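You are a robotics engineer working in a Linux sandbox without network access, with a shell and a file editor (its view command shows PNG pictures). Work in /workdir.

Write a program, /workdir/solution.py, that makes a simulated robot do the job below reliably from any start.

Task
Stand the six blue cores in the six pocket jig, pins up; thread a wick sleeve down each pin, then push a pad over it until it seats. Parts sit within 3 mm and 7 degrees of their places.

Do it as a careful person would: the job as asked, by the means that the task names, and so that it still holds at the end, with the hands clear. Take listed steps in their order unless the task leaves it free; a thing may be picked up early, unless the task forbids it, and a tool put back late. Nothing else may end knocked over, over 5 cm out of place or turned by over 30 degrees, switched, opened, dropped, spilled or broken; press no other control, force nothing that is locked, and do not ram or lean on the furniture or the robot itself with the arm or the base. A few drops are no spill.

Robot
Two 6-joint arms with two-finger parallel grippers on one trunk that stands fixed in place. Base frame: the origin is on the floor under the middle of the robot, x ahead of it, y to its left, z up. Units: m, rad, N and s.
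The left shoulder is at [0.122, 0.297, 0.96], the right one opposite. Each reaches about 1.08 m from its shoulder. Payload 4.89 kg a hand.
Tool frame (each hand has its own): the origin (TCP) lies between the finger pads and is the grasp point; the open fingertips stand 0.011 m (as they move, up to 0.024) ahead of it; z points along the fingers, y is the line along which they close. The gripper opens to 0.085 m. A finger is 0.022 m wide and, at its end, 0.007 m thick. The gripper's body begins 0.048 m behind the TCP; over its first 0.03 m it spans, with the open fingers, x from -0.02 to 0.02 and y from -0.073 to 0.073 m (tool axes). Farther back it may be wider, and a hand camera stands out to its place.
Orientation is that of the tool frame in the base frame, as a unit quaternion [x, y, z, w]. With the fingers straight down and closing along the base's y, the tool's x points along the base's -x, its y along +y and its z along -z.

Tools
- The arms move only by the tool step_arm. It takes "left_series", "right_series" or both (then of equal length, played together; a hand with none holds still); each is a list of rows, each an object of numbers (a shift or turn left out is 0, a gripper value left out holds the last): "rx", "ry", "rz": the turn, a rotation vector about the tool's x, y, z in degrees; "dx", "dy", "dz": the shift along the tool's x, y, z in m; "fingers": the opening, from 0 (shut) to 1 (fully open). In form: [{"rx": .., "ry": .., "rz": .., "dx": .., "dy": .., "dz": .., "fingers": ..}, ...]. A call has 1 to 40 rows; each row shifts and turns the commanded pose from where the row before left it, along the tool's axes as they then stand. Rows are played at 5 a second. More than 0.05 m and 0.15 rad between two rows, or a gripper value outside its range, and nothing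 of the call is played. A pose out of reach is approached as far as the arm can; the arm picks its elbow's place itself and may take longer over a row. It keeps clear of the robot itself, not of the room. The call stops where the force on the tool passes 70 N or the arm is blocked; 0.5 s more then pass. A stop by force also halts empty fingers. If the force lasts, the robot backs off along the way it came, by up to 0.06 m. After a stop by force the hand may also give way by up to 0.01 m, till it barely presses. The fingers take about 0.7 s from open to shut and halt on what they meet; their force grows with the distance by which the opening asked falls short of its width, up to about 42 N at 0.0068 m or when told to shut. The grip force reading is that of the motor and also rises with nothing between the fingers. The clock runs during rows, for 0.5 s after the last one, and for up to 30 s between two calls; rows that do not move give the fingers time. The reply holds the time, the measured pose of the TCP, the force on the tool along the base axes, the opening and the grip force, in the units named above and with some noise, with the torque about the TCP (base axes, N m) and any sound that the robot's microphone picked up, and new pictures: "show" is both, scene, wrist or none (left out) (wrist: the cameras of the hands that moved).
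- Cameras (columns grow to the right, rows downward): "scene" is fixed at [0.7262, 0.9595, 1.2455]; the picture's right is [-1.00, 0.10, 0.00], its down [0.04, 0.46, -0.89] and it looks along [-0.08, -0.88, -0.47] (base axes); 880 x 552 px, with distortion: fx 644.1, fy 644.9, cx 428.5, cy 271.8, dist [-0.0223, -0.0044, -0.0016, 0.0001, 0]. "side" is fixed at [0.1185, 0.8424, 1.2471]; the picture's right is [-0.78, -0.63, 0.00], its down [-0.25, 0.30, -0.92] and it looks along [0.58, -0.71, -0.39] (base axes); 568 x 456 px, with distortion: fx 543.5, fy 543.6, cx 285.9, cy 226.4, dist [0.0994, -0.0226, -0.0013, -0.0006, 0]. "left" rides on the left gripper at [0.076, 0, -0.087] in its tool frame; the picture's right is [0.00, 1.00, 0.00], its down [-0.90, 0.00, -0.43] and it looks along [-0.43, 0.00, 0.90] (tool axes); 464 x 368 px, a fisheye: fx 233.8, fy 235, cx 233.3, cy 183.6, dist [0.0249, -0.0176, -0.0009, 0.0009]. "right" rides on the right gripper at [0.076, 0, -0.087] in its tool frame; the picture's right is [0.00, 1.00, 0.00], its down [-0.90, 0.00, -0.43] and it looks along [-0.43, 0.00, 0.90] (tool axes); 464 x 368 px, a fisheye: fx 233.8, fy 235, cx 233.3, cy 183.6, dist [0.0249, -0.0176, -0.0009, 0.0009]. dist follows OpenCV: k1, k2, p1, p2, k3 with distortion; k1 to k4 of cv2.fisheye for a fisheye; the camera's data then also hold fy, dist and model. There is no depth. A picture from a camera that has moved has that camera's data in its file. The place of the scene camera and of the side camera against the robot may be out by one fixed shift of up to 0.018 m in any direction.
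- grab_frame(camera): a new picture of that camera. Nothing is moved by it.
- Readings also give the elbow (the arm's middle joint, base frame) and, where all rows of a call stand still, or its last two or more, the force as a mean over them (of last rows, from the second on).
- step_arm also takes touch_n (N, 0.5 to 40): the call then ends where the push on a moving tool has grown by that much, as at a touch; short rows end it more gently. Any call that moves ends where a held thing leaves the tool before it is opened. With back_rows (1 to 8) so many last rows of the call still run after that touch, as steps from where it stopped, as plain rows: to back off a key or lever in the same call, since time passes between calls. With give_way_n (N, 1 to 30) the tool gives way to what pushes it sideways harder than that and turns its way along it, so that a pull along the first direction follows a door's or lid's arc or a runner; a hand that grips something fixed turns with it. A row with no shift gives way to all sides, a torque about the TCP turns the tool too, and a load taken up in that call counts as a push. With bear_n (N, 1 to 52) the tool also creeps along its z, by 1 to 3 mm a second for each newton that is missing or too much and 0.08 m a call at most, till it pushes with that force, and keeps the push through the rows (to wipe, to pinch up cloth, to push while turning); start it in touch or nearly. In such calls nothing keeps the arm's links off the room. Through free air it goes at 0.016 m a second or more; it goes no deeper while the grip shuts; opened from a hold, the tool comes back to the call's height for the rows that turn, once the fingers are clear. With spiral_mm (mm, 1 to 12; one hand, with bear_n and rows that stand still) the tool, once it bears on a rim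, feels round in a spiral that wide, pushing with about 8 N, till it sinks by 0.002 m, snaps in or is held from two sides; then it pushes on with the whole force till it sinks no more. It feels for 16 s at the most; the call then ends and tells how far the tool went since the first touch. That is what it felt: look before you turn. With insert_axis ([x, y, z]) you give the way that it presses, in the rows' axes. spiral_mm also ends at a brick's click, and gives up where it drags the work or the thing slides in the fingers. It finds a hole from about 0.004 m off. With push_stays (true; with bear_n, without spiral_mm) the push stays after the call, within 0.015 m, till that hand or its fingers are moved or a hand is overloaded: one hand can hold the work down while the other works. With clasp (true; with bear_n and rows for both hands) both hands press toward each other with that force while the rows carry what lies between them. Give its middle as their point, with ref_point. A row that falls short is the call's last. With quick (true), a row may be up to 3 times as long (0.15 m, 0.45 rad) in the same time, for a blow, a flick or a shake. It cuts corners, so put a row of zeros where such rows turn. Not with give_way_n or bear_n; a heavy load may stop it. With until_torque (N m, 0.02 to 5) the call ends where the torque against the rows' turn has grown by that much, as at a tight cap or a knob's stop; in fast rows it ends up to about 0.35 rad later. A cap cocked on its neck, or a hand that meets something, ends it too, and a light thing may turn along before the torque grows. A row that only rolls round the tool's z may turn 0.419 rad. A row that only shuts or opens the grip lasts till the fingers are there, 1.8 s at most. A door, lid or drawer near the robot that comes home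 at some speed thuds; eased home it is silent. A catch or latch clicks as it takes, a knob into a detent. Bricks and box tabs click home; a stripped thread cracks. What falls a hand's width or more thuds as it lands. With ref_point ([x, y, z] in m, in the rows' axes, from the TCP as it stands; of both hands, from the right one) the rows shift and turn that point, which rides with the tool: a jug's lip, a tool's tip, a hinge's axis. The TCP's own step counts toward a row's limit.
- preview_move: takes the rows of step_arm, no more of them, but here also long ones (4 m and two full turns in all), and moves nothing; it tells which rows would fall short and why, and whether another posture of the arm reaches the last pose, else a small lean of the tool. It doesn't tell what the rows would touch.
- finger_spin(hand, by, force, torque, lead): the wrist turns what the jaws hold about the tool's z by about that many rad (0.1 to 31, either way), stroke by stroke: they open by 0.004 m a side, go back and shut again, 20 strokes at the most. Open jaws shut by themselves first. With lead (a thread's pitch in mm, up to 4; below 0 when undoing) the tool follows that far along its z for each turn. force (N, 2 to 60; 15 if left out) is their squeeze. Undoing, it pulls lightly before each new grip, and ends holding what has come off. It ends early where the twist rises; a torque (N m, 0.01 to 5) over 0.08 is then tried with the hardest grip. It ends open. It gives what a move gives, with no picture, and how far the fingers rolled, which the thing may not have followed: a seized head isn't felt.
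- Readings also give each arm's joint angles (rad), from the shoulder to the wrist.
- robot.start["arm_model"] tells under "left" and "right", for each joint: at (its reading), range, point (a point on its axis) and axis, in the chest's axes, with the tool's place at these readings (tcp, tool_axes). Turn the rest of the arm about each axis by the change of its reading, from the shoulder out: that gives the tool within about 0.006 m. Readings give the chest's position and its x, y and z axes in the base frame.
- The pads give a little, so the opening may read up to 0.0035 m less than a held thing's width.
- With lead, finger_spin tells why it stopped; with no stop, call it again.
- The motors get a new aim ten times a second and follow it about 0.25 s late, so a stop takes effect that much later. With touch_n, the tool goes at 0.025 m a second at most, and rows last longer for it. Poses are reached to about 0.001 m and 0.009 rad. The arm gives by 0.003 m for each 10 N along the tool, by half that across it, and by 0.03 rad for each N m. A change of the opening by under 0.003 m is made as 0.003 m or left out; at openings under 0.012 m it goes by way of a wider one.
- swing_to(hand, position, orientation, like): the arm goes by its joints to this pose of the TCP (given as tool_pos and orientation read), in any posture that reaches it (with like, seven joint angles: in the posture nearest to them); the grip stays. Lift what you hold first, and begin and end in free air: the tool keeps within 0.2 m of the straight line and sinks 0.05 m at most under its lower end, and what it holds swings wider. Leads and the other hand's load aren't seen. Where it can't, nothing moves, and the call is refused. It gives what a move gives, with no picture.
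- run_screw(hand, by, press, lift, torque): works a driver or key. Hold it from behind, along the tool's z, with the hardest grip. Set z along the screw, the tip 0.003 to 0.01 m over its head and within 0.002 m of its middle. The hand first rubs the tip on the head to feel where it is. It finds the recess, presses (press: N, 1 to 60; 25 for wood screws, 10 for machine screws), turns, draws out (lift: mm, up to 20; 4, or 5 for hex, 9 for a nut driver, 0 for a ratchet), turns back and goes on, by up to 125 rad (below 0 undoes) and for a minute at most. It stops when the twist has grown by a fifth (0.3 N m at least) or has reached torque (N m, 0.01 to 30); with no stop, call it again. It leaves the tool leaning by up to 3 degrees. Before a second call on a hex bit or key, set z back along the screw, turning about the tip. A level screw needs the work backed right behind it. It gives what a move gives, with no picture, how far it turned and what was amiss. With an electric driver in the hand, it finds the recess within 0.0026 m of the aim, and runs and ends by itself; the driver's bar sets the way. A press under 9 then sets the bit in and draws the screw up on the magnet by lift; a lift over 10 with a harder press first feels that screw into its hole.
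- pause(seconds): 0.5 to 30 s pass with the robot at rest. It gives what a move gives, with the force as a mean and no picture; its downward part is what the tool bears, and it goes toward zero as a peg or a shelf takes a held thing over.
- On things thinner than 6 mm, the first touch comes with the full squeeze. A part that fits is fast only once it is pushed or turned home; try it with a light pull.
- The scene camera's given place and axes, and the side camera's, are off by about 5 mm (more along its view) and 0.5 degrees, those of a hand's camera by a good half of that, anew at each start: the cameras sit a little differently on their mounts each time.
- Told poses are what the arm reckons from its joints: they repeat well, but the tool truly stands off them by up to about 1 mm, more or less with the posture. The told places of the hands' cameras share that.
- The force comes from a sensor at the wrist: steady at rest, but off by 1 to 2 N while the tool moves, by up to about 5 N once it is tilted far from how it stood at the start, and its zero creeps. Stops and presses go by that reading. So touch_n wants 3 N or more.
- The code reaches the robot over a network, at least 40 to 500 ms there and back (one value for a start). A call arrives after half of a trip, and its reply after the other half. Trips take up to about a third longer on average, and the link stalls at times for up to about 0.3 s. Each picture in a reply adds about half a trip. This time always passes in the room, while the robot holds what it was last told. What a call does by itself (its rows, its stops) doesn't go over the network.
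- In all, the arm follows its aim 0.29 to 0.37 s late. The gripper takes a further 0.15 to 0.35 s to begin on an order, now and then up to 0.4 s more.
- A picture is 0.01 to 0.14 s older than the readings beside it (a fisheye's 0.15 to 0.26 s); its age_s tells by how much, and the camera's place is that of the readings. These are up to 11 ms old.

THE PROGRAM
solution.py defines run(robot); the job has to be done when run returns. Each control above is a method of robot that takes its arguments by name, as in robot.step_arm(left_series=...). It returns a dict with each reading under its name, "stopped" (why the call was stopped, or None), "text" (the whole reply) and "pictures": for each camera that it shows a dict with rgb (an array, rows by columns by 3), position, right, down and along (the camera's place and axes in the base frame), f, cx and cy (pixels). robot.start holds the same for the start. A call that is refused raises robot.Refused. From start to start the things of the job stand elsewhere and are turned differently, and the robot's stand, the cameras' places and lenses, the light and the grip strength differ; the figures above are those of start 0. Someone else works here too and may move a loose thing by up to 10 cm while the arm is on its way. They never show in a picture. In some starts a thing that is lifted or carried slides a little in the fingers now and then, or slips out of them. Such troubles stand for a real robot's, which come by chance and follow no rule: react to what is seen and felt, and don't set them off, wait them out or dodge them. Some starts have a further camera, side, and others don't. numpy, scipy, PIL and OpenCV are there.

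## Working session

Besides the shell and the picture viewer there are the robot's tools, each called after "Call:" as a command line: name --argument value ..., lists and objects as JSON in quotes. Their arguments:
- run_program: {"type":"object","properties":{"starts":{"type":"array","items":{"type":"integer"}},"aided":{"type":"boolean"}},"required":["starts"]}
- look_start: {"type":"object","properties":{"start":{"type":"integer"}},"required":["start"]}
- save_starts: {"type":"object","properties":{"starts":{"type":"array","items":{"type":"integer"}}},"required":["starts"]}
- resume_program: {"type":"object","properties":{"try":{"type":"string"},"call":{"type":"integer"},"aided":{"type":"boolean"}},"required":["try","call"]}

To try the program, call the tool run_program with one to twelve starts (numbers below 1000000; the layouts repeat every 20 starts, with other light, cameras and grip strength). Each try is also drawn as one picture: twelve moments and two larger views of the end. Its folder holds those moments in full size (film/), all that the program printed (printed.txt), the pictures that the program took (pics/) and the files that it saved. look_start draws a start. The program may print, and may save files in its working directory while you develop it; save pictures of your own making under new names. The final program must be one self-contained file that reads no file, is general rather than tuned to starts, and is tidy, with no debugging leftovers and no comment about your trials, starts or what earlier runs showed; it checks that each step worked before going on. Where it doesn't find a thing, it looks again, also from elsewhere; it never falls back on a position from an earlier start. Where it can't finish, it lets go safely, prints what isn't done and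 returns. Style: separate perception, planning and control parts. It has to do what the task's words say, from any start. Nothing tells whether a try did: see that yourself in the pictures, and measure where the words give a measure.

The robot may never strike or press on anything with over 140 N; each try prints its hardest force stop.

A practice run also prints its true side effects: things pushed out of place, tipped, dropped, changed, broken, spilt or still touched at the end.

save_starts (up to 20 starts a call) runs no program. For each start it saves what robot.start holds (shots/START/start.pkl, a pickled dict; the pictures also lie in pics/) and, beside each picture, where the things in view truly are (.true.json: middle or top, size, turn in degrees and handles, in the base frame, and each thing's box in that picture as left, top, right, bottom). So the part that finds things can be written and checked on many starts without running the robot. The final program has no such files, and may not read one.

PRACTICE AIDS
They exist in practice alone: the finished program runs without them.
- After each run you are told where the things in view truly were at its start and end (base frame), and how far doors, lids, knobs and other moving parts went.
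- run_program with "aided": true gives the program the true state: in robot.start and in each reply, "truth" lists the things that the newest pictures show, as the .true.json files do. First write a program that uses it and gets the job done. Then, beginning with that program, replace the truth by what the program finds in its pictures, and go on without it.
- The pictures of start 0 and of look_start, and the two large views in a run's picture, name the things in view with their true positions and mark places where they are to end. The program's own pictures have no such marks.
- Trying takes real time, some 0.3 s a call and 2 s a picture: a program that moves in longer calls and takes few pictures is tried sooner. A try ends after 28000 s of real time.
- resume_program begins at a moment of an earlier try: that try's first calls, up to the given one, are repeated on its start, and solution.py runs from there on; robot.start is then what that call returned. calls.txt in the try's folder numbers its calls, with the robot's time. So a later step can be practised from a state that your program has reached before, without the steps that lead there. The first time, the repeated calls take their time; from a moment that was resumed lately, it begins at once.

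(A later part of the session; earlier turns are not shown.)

View /workdir/pics/a.png

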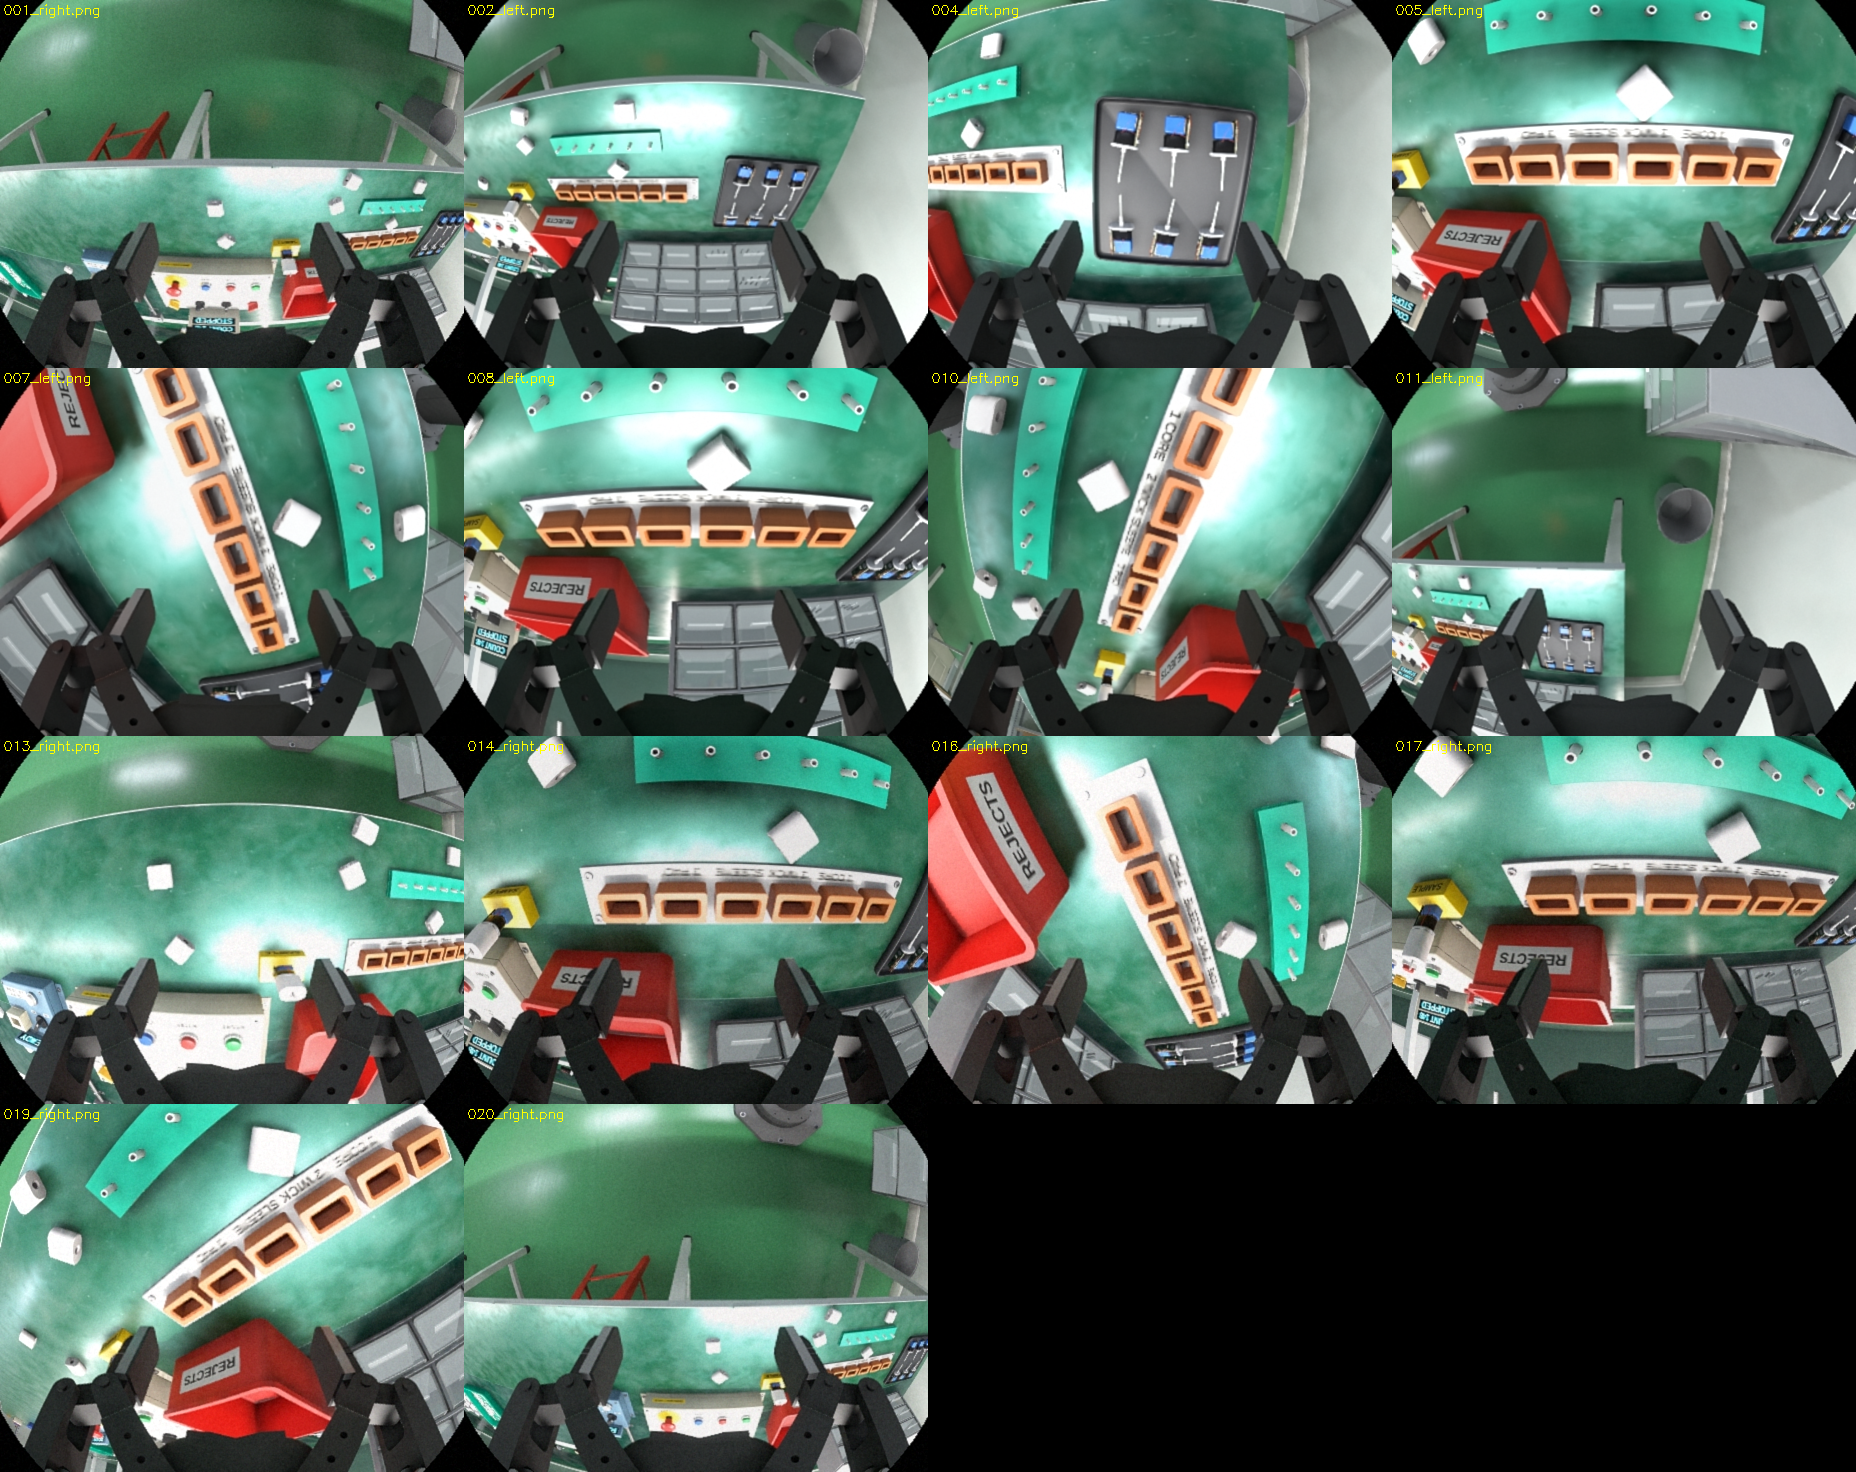

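```bash
cd /workdir && ls && ls src dev runs && wc -l src/* dev/*.py && cat src/00_head.py src/01_trace.py src/05_parts.py src/10_cam.py
```

```text
dev
pics
runs
shots
solution.py
src
start0
dev:
__pycache__
ba0.py
base.py
build.py
cam.py
exp_survey.py
lib.py
mont.py
plot.py
t_cal.py

runs:
002_start0
003_start0
004_start0
005_start0
006_start14
006_start6
006_start8
006_start9
007_start6

src:
00_head.py
01_trace.py
05_parts.py
10_cam.py
12_jig.py
30_kin.py
31_hand.py
32_world.py
50_arm.py
   66 src/00_head.py
    9 src/01_trace.py
   10 src/05_parts.py
  102 src/10_cam.py
  116 src/12_jig.py
  105 src/30_kin.py
   35 src/31_hand.py
  119 src/32_world.py
  101 src/50_arm.py
   39 dev/ba0.py
   42 dev/base.py
    8 dev/build.py
   42 dev/cam.py
   33 dev/exp_survey.py
  663 dev/lib.py
   12 dev/mont.py
   12 dev/plot.py
   18 dev/t_cal.py
 1532 total
"""Stand six cores in the pocket jig, thread a sleeve on each pin, seat a pad over it.

The file has four parts: perception (cameras and what is measured with them), planning
(kinematics, clearances, grasps and paths), control (guarded motion) and the job itself.
Lengths are in metres, poses are 4 x 4 matrices in the robot's base frame.
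"""
import itertools
from dataclasses import dataclass, field

import cv2
import numpy as np
from scipy import ndimage
from scipy.optimize import least_squares, minimize
from scipy.spatial.transform import Rotation

MM = 0.001
X, Y, Z = np.eye(3)
HANDS = ("left", "right")


def unit(v):
    return v / np.linalg.norm(v, axis=-1, keepdims=True)


def turn(vector):
    """Rotation matrix of a rotation vector."""
    return cv2.Rodrigues(np.asarray(vector, float))[0]


def turn_vector(rotation):
    return Rotation.from_matrix(rotation).as_rotvec()


def make_pose(position, rotation=np.eye(3)):
    pose = np.eye(4)
    pose[:3, :3], pose[:3, 3] = rotation, position
    return pose


def inverse(pose):
    return make_pose(-pose[:3, :3].T @ pose[:3, 3], pose[:3, :3].T)


def apply(pose, points):
    return np.asarray(points, float) @ pose[:3, :3].T + pose[:3, 3]


def shifted(pose, shift):
    return make_pose(pose[:3, 3] + shift, pose[:3, :3])


def heading(angle):
    return np.array([np.cos(angle), np.sin(angle), 0.0])


def signed_angle(a, b, axis):
    """Angle about the axis that takes direction a to direction b."""
    cross = (a[1] * b[2] - a[2] * b[1], a[2] * b[0] - a[0] * b[2], a[0] * b[1] - a[1] * b[0])
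    return np.arctan2(axis @ cross, a @ b - (a @ axis) * (b @ axis))


def tool_pose(position, yaw=0.0, tilt=0.0):
    """Fingers down and the camera towards the robot, then tilted and yawed (degrees)."""
    down = np.diag([-1.0, 1.0, -1.0])
    return make_pose(position, turn(Z * np.radians(yaw)) @ down @ turn(Y * np.radians(tilt)))


np.set_printoptions(suppress=True, precision=2, linewidth=200)
TRACE = {"file": None, "time": 0.0, "views": []}


def trace(*items):
    items = [round(float(i), 2) if isinstance(i, (float, np.floating)) else i for i in items]
    print("%.1f" % TRACE["time"], *items, file=TRACE["file"], flush=True)


# Sizes of the parts and fixtures. A part's frame has x along its width and z along its pin or bore.
BENCH_GUESS = 0.76
WORKSPACE = ((0.40, -0.55), (1.15, 0.68))
POCKETS, POCKET_PITCH, POCKET_HEIGHT = 6, 48 * MM, 26.5 * MM
POCKET_BLOCK = np.array([41.5, 28.0]) * MM
POCKET_MOUTH = np.array([32.0, 18.0]) * MM
POCKET_HOLE = np.array([28.0, 14.0]) * MM
POCKET_CHAMFER, POCKET_DEPTH = 2.5 * MM, 21 * MM


# ======================================================================================
# Perception
# ======================================================================================

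class View:
    """One picture of a hand camera, with the hand's pose and opening at that moment."""

    def __init__(self, picture, mount, opening):
        axes = np.array([picture["right"], picture["down"], picture["along"]]).T
        self.told = make_pose(picture["position"], Rotation.from_matrix(axes).as_matrix())
        self.mount, self.opening = mount, opening
        self.tool = self.told @ inverse(mount.nominal)
        self.rgb = np.asarray(picture["rgb"], np.float32)
        self.focal = np.array([picture["f"], picture["fy"]])
        self.middle = np.array([picture["cx"], picture["cy"]])
        self.distortion = np.array(picture["dist"])
        self._clear = None

    @property
    def pose(self):
        return self.told @ self.mount.correction

    @property
    def eye(self):
        return self.pose[:3, 3]

    def _bend(self, angle):
        return np.polyval([*self.distortion[::-1], 1.0], angle ** 2)

    def project(self, points, pose=None):
        pose = self.pose if pose is None else pose
        local = (np.asarray(points, float) - pose[:3, 3]) @ pose[:3, :3]
        radius = np.hypot(local[..., 0], local[..., 1]) + 1e-12
        angle = np.arctan2(radius, local[..., 2])
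        scale = np.minimum(angle, 1.5) * self._bend(np.minimum(angle, 1.5)) / radius
        return local[..., :2] * scale[..., None] * self.focal + self.middle

    def ray(self, pixels):
        flat = (np.asarray(pixels, float) - self.middle) / self.focal
        radius = angle = np.hypot(flat[..., 0], flat[..., 1]) + 1e-12
        for _ in range(6):
            angle = radius / self._bend(angle)
        sideways = flat * (np.sin(angle) / radius)[..., None]
        return np.concatenate([sideways, np.cos(angle)[..., None]], -1) @ self.pose[:3, :3].T

    def on_plane(self, pixels, point, normal=Z):
        ray = self.ray(pixels)
        return self.eye + ray * ((point - self.eye) @ normal / (ray @ normal))[..., None]

    def at(self, pixels, image=None):
        """Interpolated values of the picture, or of a map of the same size."""
        image = self.rgb if image is None else image
        pixels = np.asarray(pixels, np.float32)
        sheet = pixels.reshape(-1, pixels.shape[-2] if pixels.ndim > 1 else 1, 2)
        values = cv2.remap(image, sheet[..., 0], sheet[..., 1], cv2.INTER_LINEAR)
        return values.reshape(pixels.shape[:-1] + image.shape[2:])

    def sample(self, points, image=None):
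        return self.at(self.project(points), image)

    @property
    def clear(self):
        """1 where the picture shows the room, 0 on the lens's rim and on the hand itself."""
        if self._clear is None:
            rows, columns = np.indices(self.rgb.shape[:2])
            radius = np.hypot(*((np.dstack([columns, rows]) - self.middle) / self.focal).T).T
            clear = (radius < 0.97).astype(np.uint8)
            clear[:2], clear[-2:], clear[:, :2], clear[:, -2:] = 0, 0, 0, 0
            hand = np.zeros_like(clear)
            for low, high in hand_boxes(self.opening)[:-HOUSING_BOXES]:
                outline = self.project(apply(self.tool, box_points(low, high, 0.02)))
                cv2.fillConvexPoly(hand, cv2.convexHull(np.rint(outline).astype(np.int32)), 1)
            grown = 3 if self.mount.calibrated else 21
            clear[cv2.dilate(hand, np.ones((grown, grown), np.uint8)) > 0] = 0
            self._clear = clear.astype(np.float32)
        return self._clear

    def shows(self, points):
        return self.sample(points, self.clear) > 0.99


@dataclass
class Mount:
    """Where a camera sits on its hand: as told, and the correction found by calibration."""
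    nominal: np.ndarray
    correction: np.ndarray = field(default_factory=lambda: np.eye(4))
    calibrated: bool = False


def grid(origin, across, down, half_across, half_down, step):
    """Points of a plane patch, as rows along 'down' and columns along 'across'."""
    a, b = (step * np.arange(-round(h / step), round(h / step) + 1) for h in (half_across, half_down))
    return origin + a[None, :, None] * across + b[:, None, None] * down


def peak(values):
    """Index, to a fraction, of the largest value along the last axis."""
    index = np.clip(values.argmax(-1), 1, values.shape[-1] - 2)
    a, b, c = (np.take_along_axis(values, index[..., None] + k, -1)[..., 0] for k in (-1, 0, 1))
    return index + np.clip(0.5 * (a - c) / np.minimum(a - 2 * b + c, -1e-9), -1, 1)
```

```bash
cd /workdir && cat src/12_jig.py src/30_kin.py src/31_hand.py
```

```text
def orange_map(rgb):
    red, green, blue = np.moveaxis(rgb, -1, 0)
    hue = (green - blue) / np.maximum(red - blue, 1)
    return red * ((red - blue > 0.17 * red + 8) & (hue > 0.2) & (hue < 0.74))


def pocket_offsets():
    return (np.arange(POCKETS) - (POCKETS - 1) / 2) * POCKET_PITCH


def jig_pose(middle, angle):
    """The jig's frame: amid the pockets' rims, x along the row, y towards the robot."""
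    return make_pose(middle, turn(Z * angle))


def find_jig(view):
    """Rough pose of the jig from one picture, by matching its row of orange rims."""
    step = 1.5 * MM
    low, high = np.array(WORKSPACE)
    middle = np.array([*(low + high) / 2, BENCH_GUESS + POCKET_HEIGHT])
    points = grid(middle, X, Y, *(high - low) / 2, step)
    image = view.sample(points, orange_map(view.rgb) * view.clear)
    patch = grid(0, X, Y, 0.19, 0.19, step)
    best = (0.0, None)
    for angle in np.radians(np.arange(0, 180, 2.5)):
        local = patch @ turn(Z * angle)
        along = np.abs(local[..., 0] % POCKET_PITCH - POCKET_PITCH / 2)
        within = lambda size: (along < size[0] / 2) & (np.abs(local[..., 1]) < size[1] / 2)
        row = np.abs(local[..., 0]) < POCKETS * POCKET_PITCH / 2
        template = (row * (within(POCKET_BLOCK) - 2.0 * within(POCKET_HOLE))).astype(np.float32)
        score = cv2.filter2D(image, -1, template, borderType=cv2.BORDER_CONSTANT)
        score /= np.maximum(template, 0).sum()
        if score.max() > best[0]:
            best = (score.max(), jig_pose(points.reshape(-1, 3)[score.argmax()], angle))
    return best[1] if best[0] > 60 else None


def fit_steps(places, profile, edges, blur, shifts):
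    """The shift at which blurred steps at these edges explain a colour profile best."""
    errors = []
    for shift in shifts:
        steps = np.tanh((places[:, None] - shift - np.asarray(edges)) / blur)
        model = np.column_stack([steps, np.ones(len(places))])
        errors.append(np.sum((model @ np.linalg.lstsq(model, profile, rcond=0.02)[0] - profile) ** 2))
    return np.interp(peak(-np.array(errors)), np.arange(len(shifts)), shifts)


def measure_pocket(view, pocket, search):
    """Pixel of the middle of an empty pocket's rim, from the edges across the rim and hole."""
    step = 0.25 * MM
    eye = apply(inverse(pocket), view.eye)
    if eye[2] < 0.42 * np.linalg.norm(eye):
        return None
    seen_at = lambda edge, axis, depth: eye[axis] + (edge - eye[axis]) * eye[2] / (eye[2] + depth)
    local = grid(0, X, Y, *(POCKET_BLOCK / 2 - MM), step)[..., :2]
    lower = eye[:2] + (local - eye[:2]) * (1 + POCKET_CHAMFER / eye[2])
    hole = (np.abs(local) < POCKET_MOUTH / 2).all(-1) & (np.abs(lower) < POCKET_HOLE / 2).all(-1)
    patch = grid(0, X, Y, *(POCKET_BLOCK / 2 - MM + search), step)
    score = cv2.matchTemplate(view.sample(apply(pocket, patch), view.rgb[..., 0].copy()),
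                              np.float32(~hole), cv2.TM_CCOEFF_NORMED)
    if score.max() < 0.7:
        return None
    middle = np.unravel_index(score.argmax(), score.shape) - (np.array(score.shape) - 1) / 2
    pocket = pocket @ make_pose([middle[1] * step, middle[0] * step, 0])
    offset = np.zeros(3)
    for axis, (along, across) in enumerate(((X, Y), (Y, X))):
        near = 1.0 if eye[axis] > 0 else -1.0
        block, mouth, hole = (near * size[axis] / 2 for size in (POCKET_BLOCK, POCKET_MOUTH, POCKET_HOLE))
        edges = [-mouth, seen_at(-hole, axis, POCKET_CHAMFER), mouth, block]
        edges += [edge for edge in (seen_at(hole, axis, POCKET_CHAMFER), seen_at(-hole, axis, POCKET_DEPTH))
                  if edge * near < abs(mouth) - 0.6 * MM]
        outside = 2 * MM if abs(eye[axis]) - abs(block) > 0.15 * eye[2] else -1.5 * MM
        places = near * np.arange(1.5 * MM - abs(block), abs(block) + outside, step)
        band = seen_at(0.0, 1 - axis, POCKET_CHAMFER / 2) + np.linspace(-1, 1, 9) * POCKET_HOLE[1 - axis] / 5
        points = apply(pocket, places[:, None, None] * along + band[:, None] * across)
        if not view.shows(points).all():
            return None
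        pixel = np.linalg.norm(np.diff(view.project(apply(pocket, [0 * X, along * MM])), axis=0))
        offset[axis] = fit_steps(places, view.sample(points).mean(axis=1), edges, 1.1 * MM / pixel,
                                 np.linspace(-1.2, 1.2, 13) * MM)
    return view.project(apply(pocket, offset))


def calibrate(views, jig):
    """Fit the camera's mount and the jig's pose to the pockets in pictures of one hand.

    Each picture may be off by a small shift of its own, as the arm is. Sets the mount's
    correction; returns the jig's pose and the pockets seen, as (picture, pocket) numbers.
    """
    mount = views[0].mount
    spread = np.array([3 * MM, 3 * MM, 8 * MM, 0.004, 0.004, 0.004] + [0.35 * MM] * (3 * len(views)))
    state = np.array([*jig[:3, 3], np.arctan2(jig[1, 0], jig[0, 0]), *np.zeros(len(spread))])

    def errors(x):
        correction = make_pose(x[4:7], turn(x[7:10]))
        pockets = apply(jig_pose(x[:3], x[3]), np.outer(pocket_offsets(), X))
        pixels = [view.project(pockets + shift, view.told @ correction)
                  for view, shift in zip(views, x[10:].reshape(-1, 3))]
        misses = [pixels[number][index] - pixel for (number, index), pixel in seen.items()]
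        return np.concatenate([np.ravel(misses) / 0.2, x[4:] / spread, [(x[2] - jig[2, 3]) / 0.02]])

    for search in (14 * MM, 4 * MM):
        seen = {}
        for (number, view), (index, offset) in itertools.product(enumerate(views), enumerate(pocket_offsets())):
            pixel = measure_pocket(view, jig_pose(state[:3], state[3]) @ make_pose(offset * X), search)
            if pixel is not None:
                seen[number, index] = pixel
        if len(seen) < 3:
            return jig, []
        fit = least_squares(errors, state, loss="soft_l1", f_scale=1.5, x_scale=0.001)
        state = fit.x
        mount.correction = make_pose(state[4:7], turn(state[7:10]))
    trace("calibrate", len(seen), state[4:7] * 1000, np.degrees(state[7:10]), state[:3] * 1000, np.degrees(state[3]), "rms px", 0.2 * np.sqrt(np.mean(fit.fun[:2 * len(seen)] ** 2)), "shift", np.abs(state[10:]).max() * 1000)
    return jig_pose(state[:3], state[3]), list(seen)


# ======================================================================================
# Planning
# ======================================================================================

class Kinematics:
    """Closed-form model of one arm, in the posture that it has at the start."""

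    JOINTS = [0, 1, 3, 4, 5, 6]

    def __init__(self, start, hand):
        model = start["arm_model"][hand]
        chest = make_pose(start["chest position"], np.array(start["chest axes"]).T)
        self.at = np.array(model["at"])[self.JOINTS]
        self.limits = np.array(model["range"])[self.JOINTS]
        self.points = apply(chest, np.array(model["point"])[self.JOINTS])
        self.axes = unit(np.array(model["axis"])[self.JOINTS] @ chest[:3, :3].T)
        rotation = Rotation.from_matrix(np.array(model["tool_axes"]).T).as_matrix()
        self.tool = chest @ make_pose(model["tcp"], rotation)
        tcp, along = self.tool[:3, 3], self.tool[:3, 2]
        self.hand_length = (tcp - self.points[4]) @ along
        wrist = tcp - self.hand_length * along
        self.side_offset = (wrist - self.points[0]) @ self.axes[1]
        self.wrist_offset = (wrist - self.points[3]) @ np.cross(along, self.axes[1])
        self.links = [self._in_plane(self.points[i + 1] - self.points[i]) for i in (1, 2)]

    def _in_plane(self, v):
        return v - (v @ self.axes[1]) * self.axes[1]

    def chain(self, joints):
        """The motion of each link from its place at the start."""
        motion, motions = np.eye(4), []
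        for angle, point, axis in zip(joints - self.at, self.points, self.axes):
            rotation = turn(axis * angle)
            motion = motion @ make_pose(point - rotation @ point, rotation)
            motions.append(motion)
        return motions

    def skeleton(self, joints):
        """Shoulder, elbow and the wrist's corner points."""
        motions = self.chain(joints)
        wrist = self.tool[:3, 3] - self.hand_length * self.tool[:3, 2]
        points = [apply(motions[i], self.points[i]) for i in (1, 2, 3, 4)]
        return np.array(points + [apply(motions[4], wrist)])

    def solve(self, pose):
        """Joint angles for a tool pose, whatever their limits; None if out of reach."""
        base, normal = self.points[0], self.axes[1]
        wrist = pose[:3, 3] - self.hand_length * pose[:3, 2]
        radius = np.hypot(*(wrist - base)[:2])
        if radius < 2 * abs(self.side_offset):
            return None
        azimuth = signed_angle(np.cross(normal, Z), wrist - base, Z)
        azimuth -= np.arcsin(self.side_offset / radius)
        back = turn(-Z * azimuth)
        rotation, wrist = back @ pose[:3, :3], base + back @ (wrist - base)
        offset = unit(np.cross(rotation[:, 2], normal))
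        span = self._in_plane(wrist - self.wrist_offset * offset - self.points[1])
        upper, lower = np.linalg.norm(self.links, axis=1)
        cosine = (span @ span - upper ** 2 - lower ** 2) / (2 * upper * lower)
        if abs(cosine) >= 1:
            return None
        elbow = np.arccos(cosine) - signed_angle(*self.links, normal)
        shoulder = signed_angle(self.links[0] + turn(normal * elbow) @ self.links[1], span, normal)
        pitch = signed_angle(np.cross(self.tool[:3, 2], normal), offset, normal)
        rotation = turn(-normal * pitch) @ rotation
        lean = signed_angle(self.tool[:3, 2], rotation[:, 2], self.axes[4])
        rotation = turn(-self.axes[4] * lean) @ rotation
        roll = signed_angle(self.tool[:3, 0], rotation[:, 0], self.axes[5])
        wrist_pitch = (pitch - shoulder - elbow) * (self.axes[3] @ normal)
        joints = self.at + [azimuth * self.axes[0, 2], shoulder, elbow, wrist_pitch, lean, roll]
        middle = self.limits.mean(axis=1)
        return middle + (joints - middle + np.pi) % (2 * np.pi) - np.pi

    def reach(self, pose):
        """Joint angles for a pose that lies well within the arm's limits, else None."""
        joints = self.solve(pose)
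        if joints is None:
            return None
        low = self.limits[:, 0] + [0.05, 0.05, 0.25, 0.05, 0.05, 0.03]
        high = self.limits[:, 1] - [0.05, 0.05, 0.05, 0.05, 0.05, 0.03]
        regular = abs(np.sin(joints[4])) > 0.35
        return joints if regular and (joints > low).all() and (joints < high).all() else None

    def between(self, first, last, count):
        """Poses on a straight line, with the wrist rolling the way its limits allow."""
        rolls = [self.solve(pose) for pose in (first, last)]
        if rolls[0] is None or rolls[1] is None:
            return None
        swing = np.cross(first[:3, 2], last[:3, 2])
        if np.linalg.norm(swing) > 1e-9:
            swing = unit(swing) * np.arctan2(np.linalg.norm(swing), first[:3, 2] @ last[:3, 2])
        poses = []
        for share in np.arange(1, count + 1) / count:
            position = first[:3, 3] + share * (last[:3, 3] - first[:3, 3])
            pose = make_pose(position, turn(swing * share) @ first[:3, :3])
            joints = self.solve(pose)
            if joints is None:
                return None
            roll = rolls[0][5] + share * (rolls[1][5] - rolls[0][5]) - joints[5]
            sense = np.sign(self.axes[5] @ self.tool[:3, 2])
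            poses.append(pose @ make_pose(0, turn(Z * roll * sense)))
        poses[-1] = last
        return poses


HOUSING_BOXES = 3


def fingertip(opening):
    """How far the fingertips stand ahead of the TCP."""
    return -0.028 + 0.91 * np.sqrt(0.05715 ** 2 - (opening / 2 - 0.0047) ** 2)


def hand_boxes(opening):
    """The gripper as boxes in the tool frame: fingers, links, palm, then the housings."""
    half, tip = opening / 2, fingertip(opening)
    boxes = []
    for side in (-1, 1):
        for x, inner, outer, back, front in (
                (0.011, half, half + 0.007, tip - 0.007, tip),
                (0.011, half, half + 0.0135, tip - 0.040, tip - 0.007),
                (0.014, half, half + 0.034, tip - 0.055, tip - 0.040),
                (0.019, min(half, 0.012), max(0.055, half + 0.033), -0.055, tip - 0.055),
                (0.019, 0.0, max(0.067, half + 0.030), -0.095, -0.055)):
            y = sorted((side * inner, side * outer))
            boxes.append(((-x, y[0], back), (x, y[1], front)))
    boxes.append(((-0.02, -0.025, -0.095), (0.02, 0.025, -0.048)))
    boxes.append(((-0.034, -0.034, -0.242), (0.034, 0.034, -0.097)))
    boxes.append(((-0.055, -0.017, -0.120), (-0.028, 0.017, -0.083)))
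    boxes.append(((0.062, -0.017, -0.114), (0.096, 0.017, -0.083)))
    return np.array(boxes)


def box_points(low, high, step):
    """Points on the surface of a box."""
    ticks = [np.linspace(a, b, 1 + max(1, int(np.ceil((b - a) / step)))) for a, b in zip(low, high)]
    points = np.stack(np.meshgrid(*ticks, indexing="ij"), -1).reshape(-1, 3)
    return points[((points == low) | (points == high)).any(axis=1)]
```

```bash
cd /workdir && cat src/32_world.py src/50_arm.py dev/exp_survey.py dev/build.py
```

```text
@dataclass
class Box:
    """An obstacle: its middle's pose and its half sizes."""
    pose: np.ndarray
    half: np.ndarray

    @staticmethod
    def spanning(frame, low, high):
        low, high = np.array(low, float), np.array(high, float)
        return Box(frame @ make_pose((low + high) / 2), (high - low) / 2)

    def distance(self, points):
        beyond = np.abs((points - self.pose[:3, 3]) @ self.pose[:3, :3]) - self.half
        outside = np.maximum(beyond, 0)
        return np.sqrt(np.einsum("...i,...i", outside, outside)) + np.minimum(beyond.max(axis=-1), 0)


def hand_cloud(opening):
    """Points on the gripper in the tool frame, and the room that each has to keep."""
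    boxes = hand_boxes(opening)
    steps = [0.004, 0.004, 0.007, 0.009, 0.012] * 2 + [0.012, 0.016, 0.010, 0.010]
    margins = [0.0, 0.0, 0.002, 0.003, 0.004] * 2 + [0.002, 0.007, 0.005, 0.005]
    clouds = [box_points(low, high, step) for (low, high), step in zip(boxes, steps)]
    return np.vstack(clouds), np.repeat(margins, [len(cloud) for cloud in clouds])


class Body:
    """One arm with its gripper at an opening, and points of what it carries."""

    def __init__(self, kinematics, opening, load=None):
        self.kinematics = kinematics
        self.points, self.margins = hand_cloud(opening)
        if load is not None:
            self.points = np.vstack([self.points, load])
            self.margins = np.append(self.margins, np.zeros(len(load)))

    def clearance(self, pose, obstacles, enough=0.03):
        """The least room left at this pose, up to 'enough'; -1 where the pose is out of reach."""
        joints = self.kinematics.reach(pose)
        if joints is None:
            return -1.0
        _, elbow, *wrist = self.kinematics.skeleton(joints)
        links = np.vstack([np.linspace(elbow, wrist[0], 7)[:-1], wrist,
                           np.add(wrist[:-1], wrist[1:]) / 2])
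        radii = np.array([0.06] * 6 + [0.066] * 3 + [0.055] * 2)
        points = apply(pose, self.points)
        middle = apply(pose, [0.0, 0.0, -0.09])
        room = enough
        for box in obstacles:
            distances = box.distance(np.vstack([links, middle]))
            room = min(room, (distances[:-1] - radii).min())
            if distances[-1] < 0.18 + room:
                room = min(room, (box.distance(points) - self.margins).min())
        return room

    def passes(self, poses, obstacles, room):
        return all(self.clearance(pose, obstacles, room) >= room for pose in poses)


def pose_gap(first, last):
    """Distance and angle between two poses."""
    angle = np.linalg.norm(turn_vector(first[:3, :3].T @ last[:3, :3]))
    return np.linalg.norm(last[:3, 3] - first[:3, 3]), angle


def straight(first, last, step, turn_step=0.14):
    """Poses from the first (left out) to the last by the shortest shift and turn."""
    distance, angle = pose_gap(first, last)
    count = max(1, int(np.ceil(max(distance / step, angle / turn_step))))
    swing = turn_vector(first[:3, :3].T @ last[:3, :3])
    return [make_pose(first[:3, 3] + share * (last - first)[:3, 3], first[:3, :3] @ turn(share * swing))
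            for share in np.arange(1, count + 1) / count]


def sweep(kinematics, first, last):
    """Poses, one a row, that take the tool across free air; None if they are out of reach."""
    count = 4
    while count < 80:
        poses = kinematics.between(first, last, count)
        if poses is None:
            return None
        gaps = np.array([pose_gap(a, b) for a, b in zip([first] + poses, poses)])
        excess = (gaps / [0.042, 0.138]).max()
        if excess <= 1:
            return poses
        count = max(count + 1, int(np.ceil(count * excess)))
    return None


def plan_path(body, start, goal, obstacles):
    """The lowest clear way from start to goal: up, across and down. None if there is none."""
    room = np.clip(min(body.clearance(pose, obstacles) for pose in (start, goal)) - MM, -0.02, 0.012)
    rooms = (0.012, room) if room < 0.012 else (room,)
    floor = max(start[2, 3], goal[2, 3])
    inward = lambda pose: unit((body.kinematics.points[0] - pose[:3, 3]) * [1, 1, 0])
    ways = [(None, 0.0)] + sorted(itertools.product((0.0, 0.02, 0.04, 0.07, 0.1, 0.15, 0.2), (0.0, 0.06, 0.14)),
                                  key=lambda way: way[0] + way[1])
    for across_room, (rise, pull) in itertools.product(rooms, ways):
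        first, last = (pose if rise is None else shifted(pose, (floor + rise - pose[2, 3]) * Z + pull * inward(pose))
                       for pose in (start, goal))
        across = sweep(body.kinematics, first, last)
        if across is None or not body.passes(across, obstacles, across_room):
            continue
        halves = [make_pose((a + b)[:3, 3] / 2, a[:3, :3]) for a, b in zip([first] + across, across)]
        ends = straight(start, first, 0.015) + straight(last, goal, 0.015)
        if body.passes(ends + halves, obstacles, room):
            up, down = (straight(a, b, 0.03) if pose_gap(a, b)[0] > MM else [] for a, b in ((start, first), (last, goal)))
            return up + ([first] if up else []) + across + ([last] if down else []) + down
    return None


def look_poses(mount, target, distances, angles):
    """Tool poses that show the target in the clear upper half of the hand camera's picture."""
    line = unit(mount.nominal[:3, 2] - 0.08 * mount.nominal[:3, 1])
    for distance, (yaw, tilt) in itertools.product(distances, angles):
        pose = tool_pose(0, yaw, tilt)
        yield shifted(pose, target - apply(pose, mount.nominal[:3, 3] + distance * line))


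# ======================================================================================
# Control
# ======================================================================================

class Trouble(Exception):
    """A step did not go as planned."""


class Link:
    """The robot and its latest readings."""

    def __init__(self, robot):
        self.robot, self.readings = robot, dict(robot.start)

    def call(self, name, **arguments):
        try:
            reply = getattr(self.robot, name)(**arguments)
        except self.robot.Refused as refusal:
            raise Trouble(f"the robot refused {name}: {refusal}") from refusal
        self.readings.update(reply)
        TRACE["time"] = self.readings["time"]
        if reply["stopped"] or any(w in reply["text"] for w in ("sound", "thud", "click", "reach", "clear of")):
            trace("  reply:", reply["stopped"], [l for l in reply["text"].split("\n") if not any(l.startswith(k) for k in list(reply) + ["left joints", "right joints"])])
        return reply


class Arm:
    """One arm: its readings, its camera and its motions."""

    FULL_OPENING = 0.085
    ROWS_A_CALL = 40

    def __init__(self, link, name):
        self.link, self.name = link, name
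        self.kinematics = Kinematics(link.readings, name)
        told = View(link.readings["pictures"][name], Mount(np.eye(4)), self.opening).told
        self.mount = Mount(inverse(self.pose) @ told)

    def reading(self, key):
        return self.link.readings[f"{self.name}_{key}"]

    @property
    def pose(self):
        return make_pose(self.reading("tool_pos"), Rotation.from_quat(self.reading("orientation")).as_matrix())

    @property
    def opening(self):
        return max(0.0, self.reading("width"))

    @property
    def force(self):
        return np.array(self.reading("ft_force"))

    def play(self, poses, opening=None, still=0, look=False, **options):
        """Run through the poses, one a row. Returns why the robot stopped early, or None."""
        rows = []
        for before, after in zip([self.pose] + poses, poses):
            step = inverse(before) @ after
            values = [*step[:3, 3], *np.degrees(turn_vector(step[:3, :3]))]
            rows.append(dict(zip(("dx", "dy", "dz", "rx", "ry", "rz"), map(float, values))))
        rows += [{} for _ in range(still)]
        if opening is not None:
            rows[0]["fingers"] = float(np.clip(opening / self.FULL_OPENING, 0, 1))
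        for first in range(0, len(rows), self.ROWS_A_CALL):
            if look and first + self.ROWS_A_CALL >= len(rows):
                options["show"] = "wrist"
            series = {f"{self.name}_series": rows[first:first + self.ROWS_A_CALL]}
            stopped = self.link.call("step_arm", **series, **options)["stopped"]
            if stopped:
                return stopped
        return None

    def follow(self, poses, **options):
        """Run through the poses and make sure that the last one is reached."""
        stopped = self.play(poses, **options)
        if stopped:
            raise Trouble(f"the {self.name} arm stopped: {stopped}")
        if poses:
            distance, angle = pose_gap(self.pose, poses[-1])
            if distance > 6 * MM or angle > 0.04:
                raise Trouble(f"the {self.name} arm fell short by {distance / MM:.0f} mm")

    def slide(self, goal, step=0.02, **options):
        self.follow(straight(self.pose, goal, step), **options)

    def grip(self, opening):
        self.play([], opening=opening, still=1)
        return self.opening

    def view(self):
        """The picture that came with the latest reply."""
        view = View(self.link.readings["pictures"][self.name], self.mount, self.opening)
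        TRACE["views"].append((TRACE["time"], self.name, TRACE.get("tag"), self.link.readings["pictures"][self.name], self.opening, self.link.readings.get("truth")))
        return view

    def look(self, poses=()):
        """Go through the poses, come to rest and take a picture."""
        self.follow(list(poses), still=2 if poses else 1, look=True)
        return self.view()

import pickle,time,sys
def run(robot):
    TRACE['file']=open('trace.txt','w')
    link=Link(robot);arms={h:Arm(link,h) for h in HANDS}
    obst=[Box.spanning(np.eye(4),(0.4,-1,0),(1.5,1,0.86))]
    def go(arm,cands,tag):
        body=Body(arm.kinematics,arm.opening)
        for p in cands:
            if body.clearance(p,obst)>0.005:
                path=plan_path(body,arm.pose,p,obst)
                if path:
                    TRACE['tag']=tag;trace(tag,p[:3,3],len(path));return arm.look(path)
        trace('no pose',tag)
    out={}
    try:
        L,R=arms['left'],arms['right']
        go(R,[tool_pose([0.55,-0.33,1.05],0,-10)],'first')
        v=go(L,[tool_pose([0.66,0.22,1.02],0,-20)],'first')
        J=find_jig(v);trace('jig',J[:3,3],J[:3,0])
        j=J[:3,3]
        obst[:]=[Box.spanning(np.eye(4),(j[0]-0.25,-1,0),(1.5,1,0.79)),Box.spanning(J,(-0.8,-0.5,-0.1),(-0.15,0.04,0.09)),Box.spanning(J,(-0.8,-0.6,-0.1),(0.6,-0.17,0.2))]
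        for arm,c,park in((L,j,[0.52,0.5,1.08]),(R,j-0.06*Y,[0.52,-0.4,1.08])):
            V=[]
            if arm is L: go(arm,look_poses(arm.mount,j+[0.0,0.28,-0.02],(0.27,0.31,0.35),[(0,10),(0,0),(0,-10)]),'tray')
            else: go(arm,look_poses(arm.mount,j+[-0.08,-0.33,-0.02],(0.3,0.33,0.36),[(0,10),(0,0),(0,-10)]),'pads')
            for ang in ([(0,10),(0,0),(0,-10)],[(70,0),(70,-10),(55,-10)],[(0,-32)],[(-70,0),(-70,-10),(-55,-10),(-40,-15)]):
                v=go(arm,look_poses(arm.mount,c,(0.18,0.2,0.23,0.26,0.3),ang),'cal')
                if v: V.append(v)
            Jh,seen=calibrate(V,J);trace(seen)
            out[arm.name]=(arm.mount.nominal,arm.mount.correction,Jh)
            go(arm,[tool_pose(park)],'park')
    finally:
        pickle.dump(dict(views=TRACE['views'],cal=out),open('log.pkl','wb'))
import glob,sys
parts=sorted(glob.glob('/workdir/src/*.py'))
txt=''.join(open(p).read() for p in parts)
import re
open('/workdir/dev/lib.py','w').write(txt)
if len(sys.argv)>1:
    txt+='\n\n'+open(sys.argv[1]).read()
open('/workdir/solution.py','w').write(txt)
```

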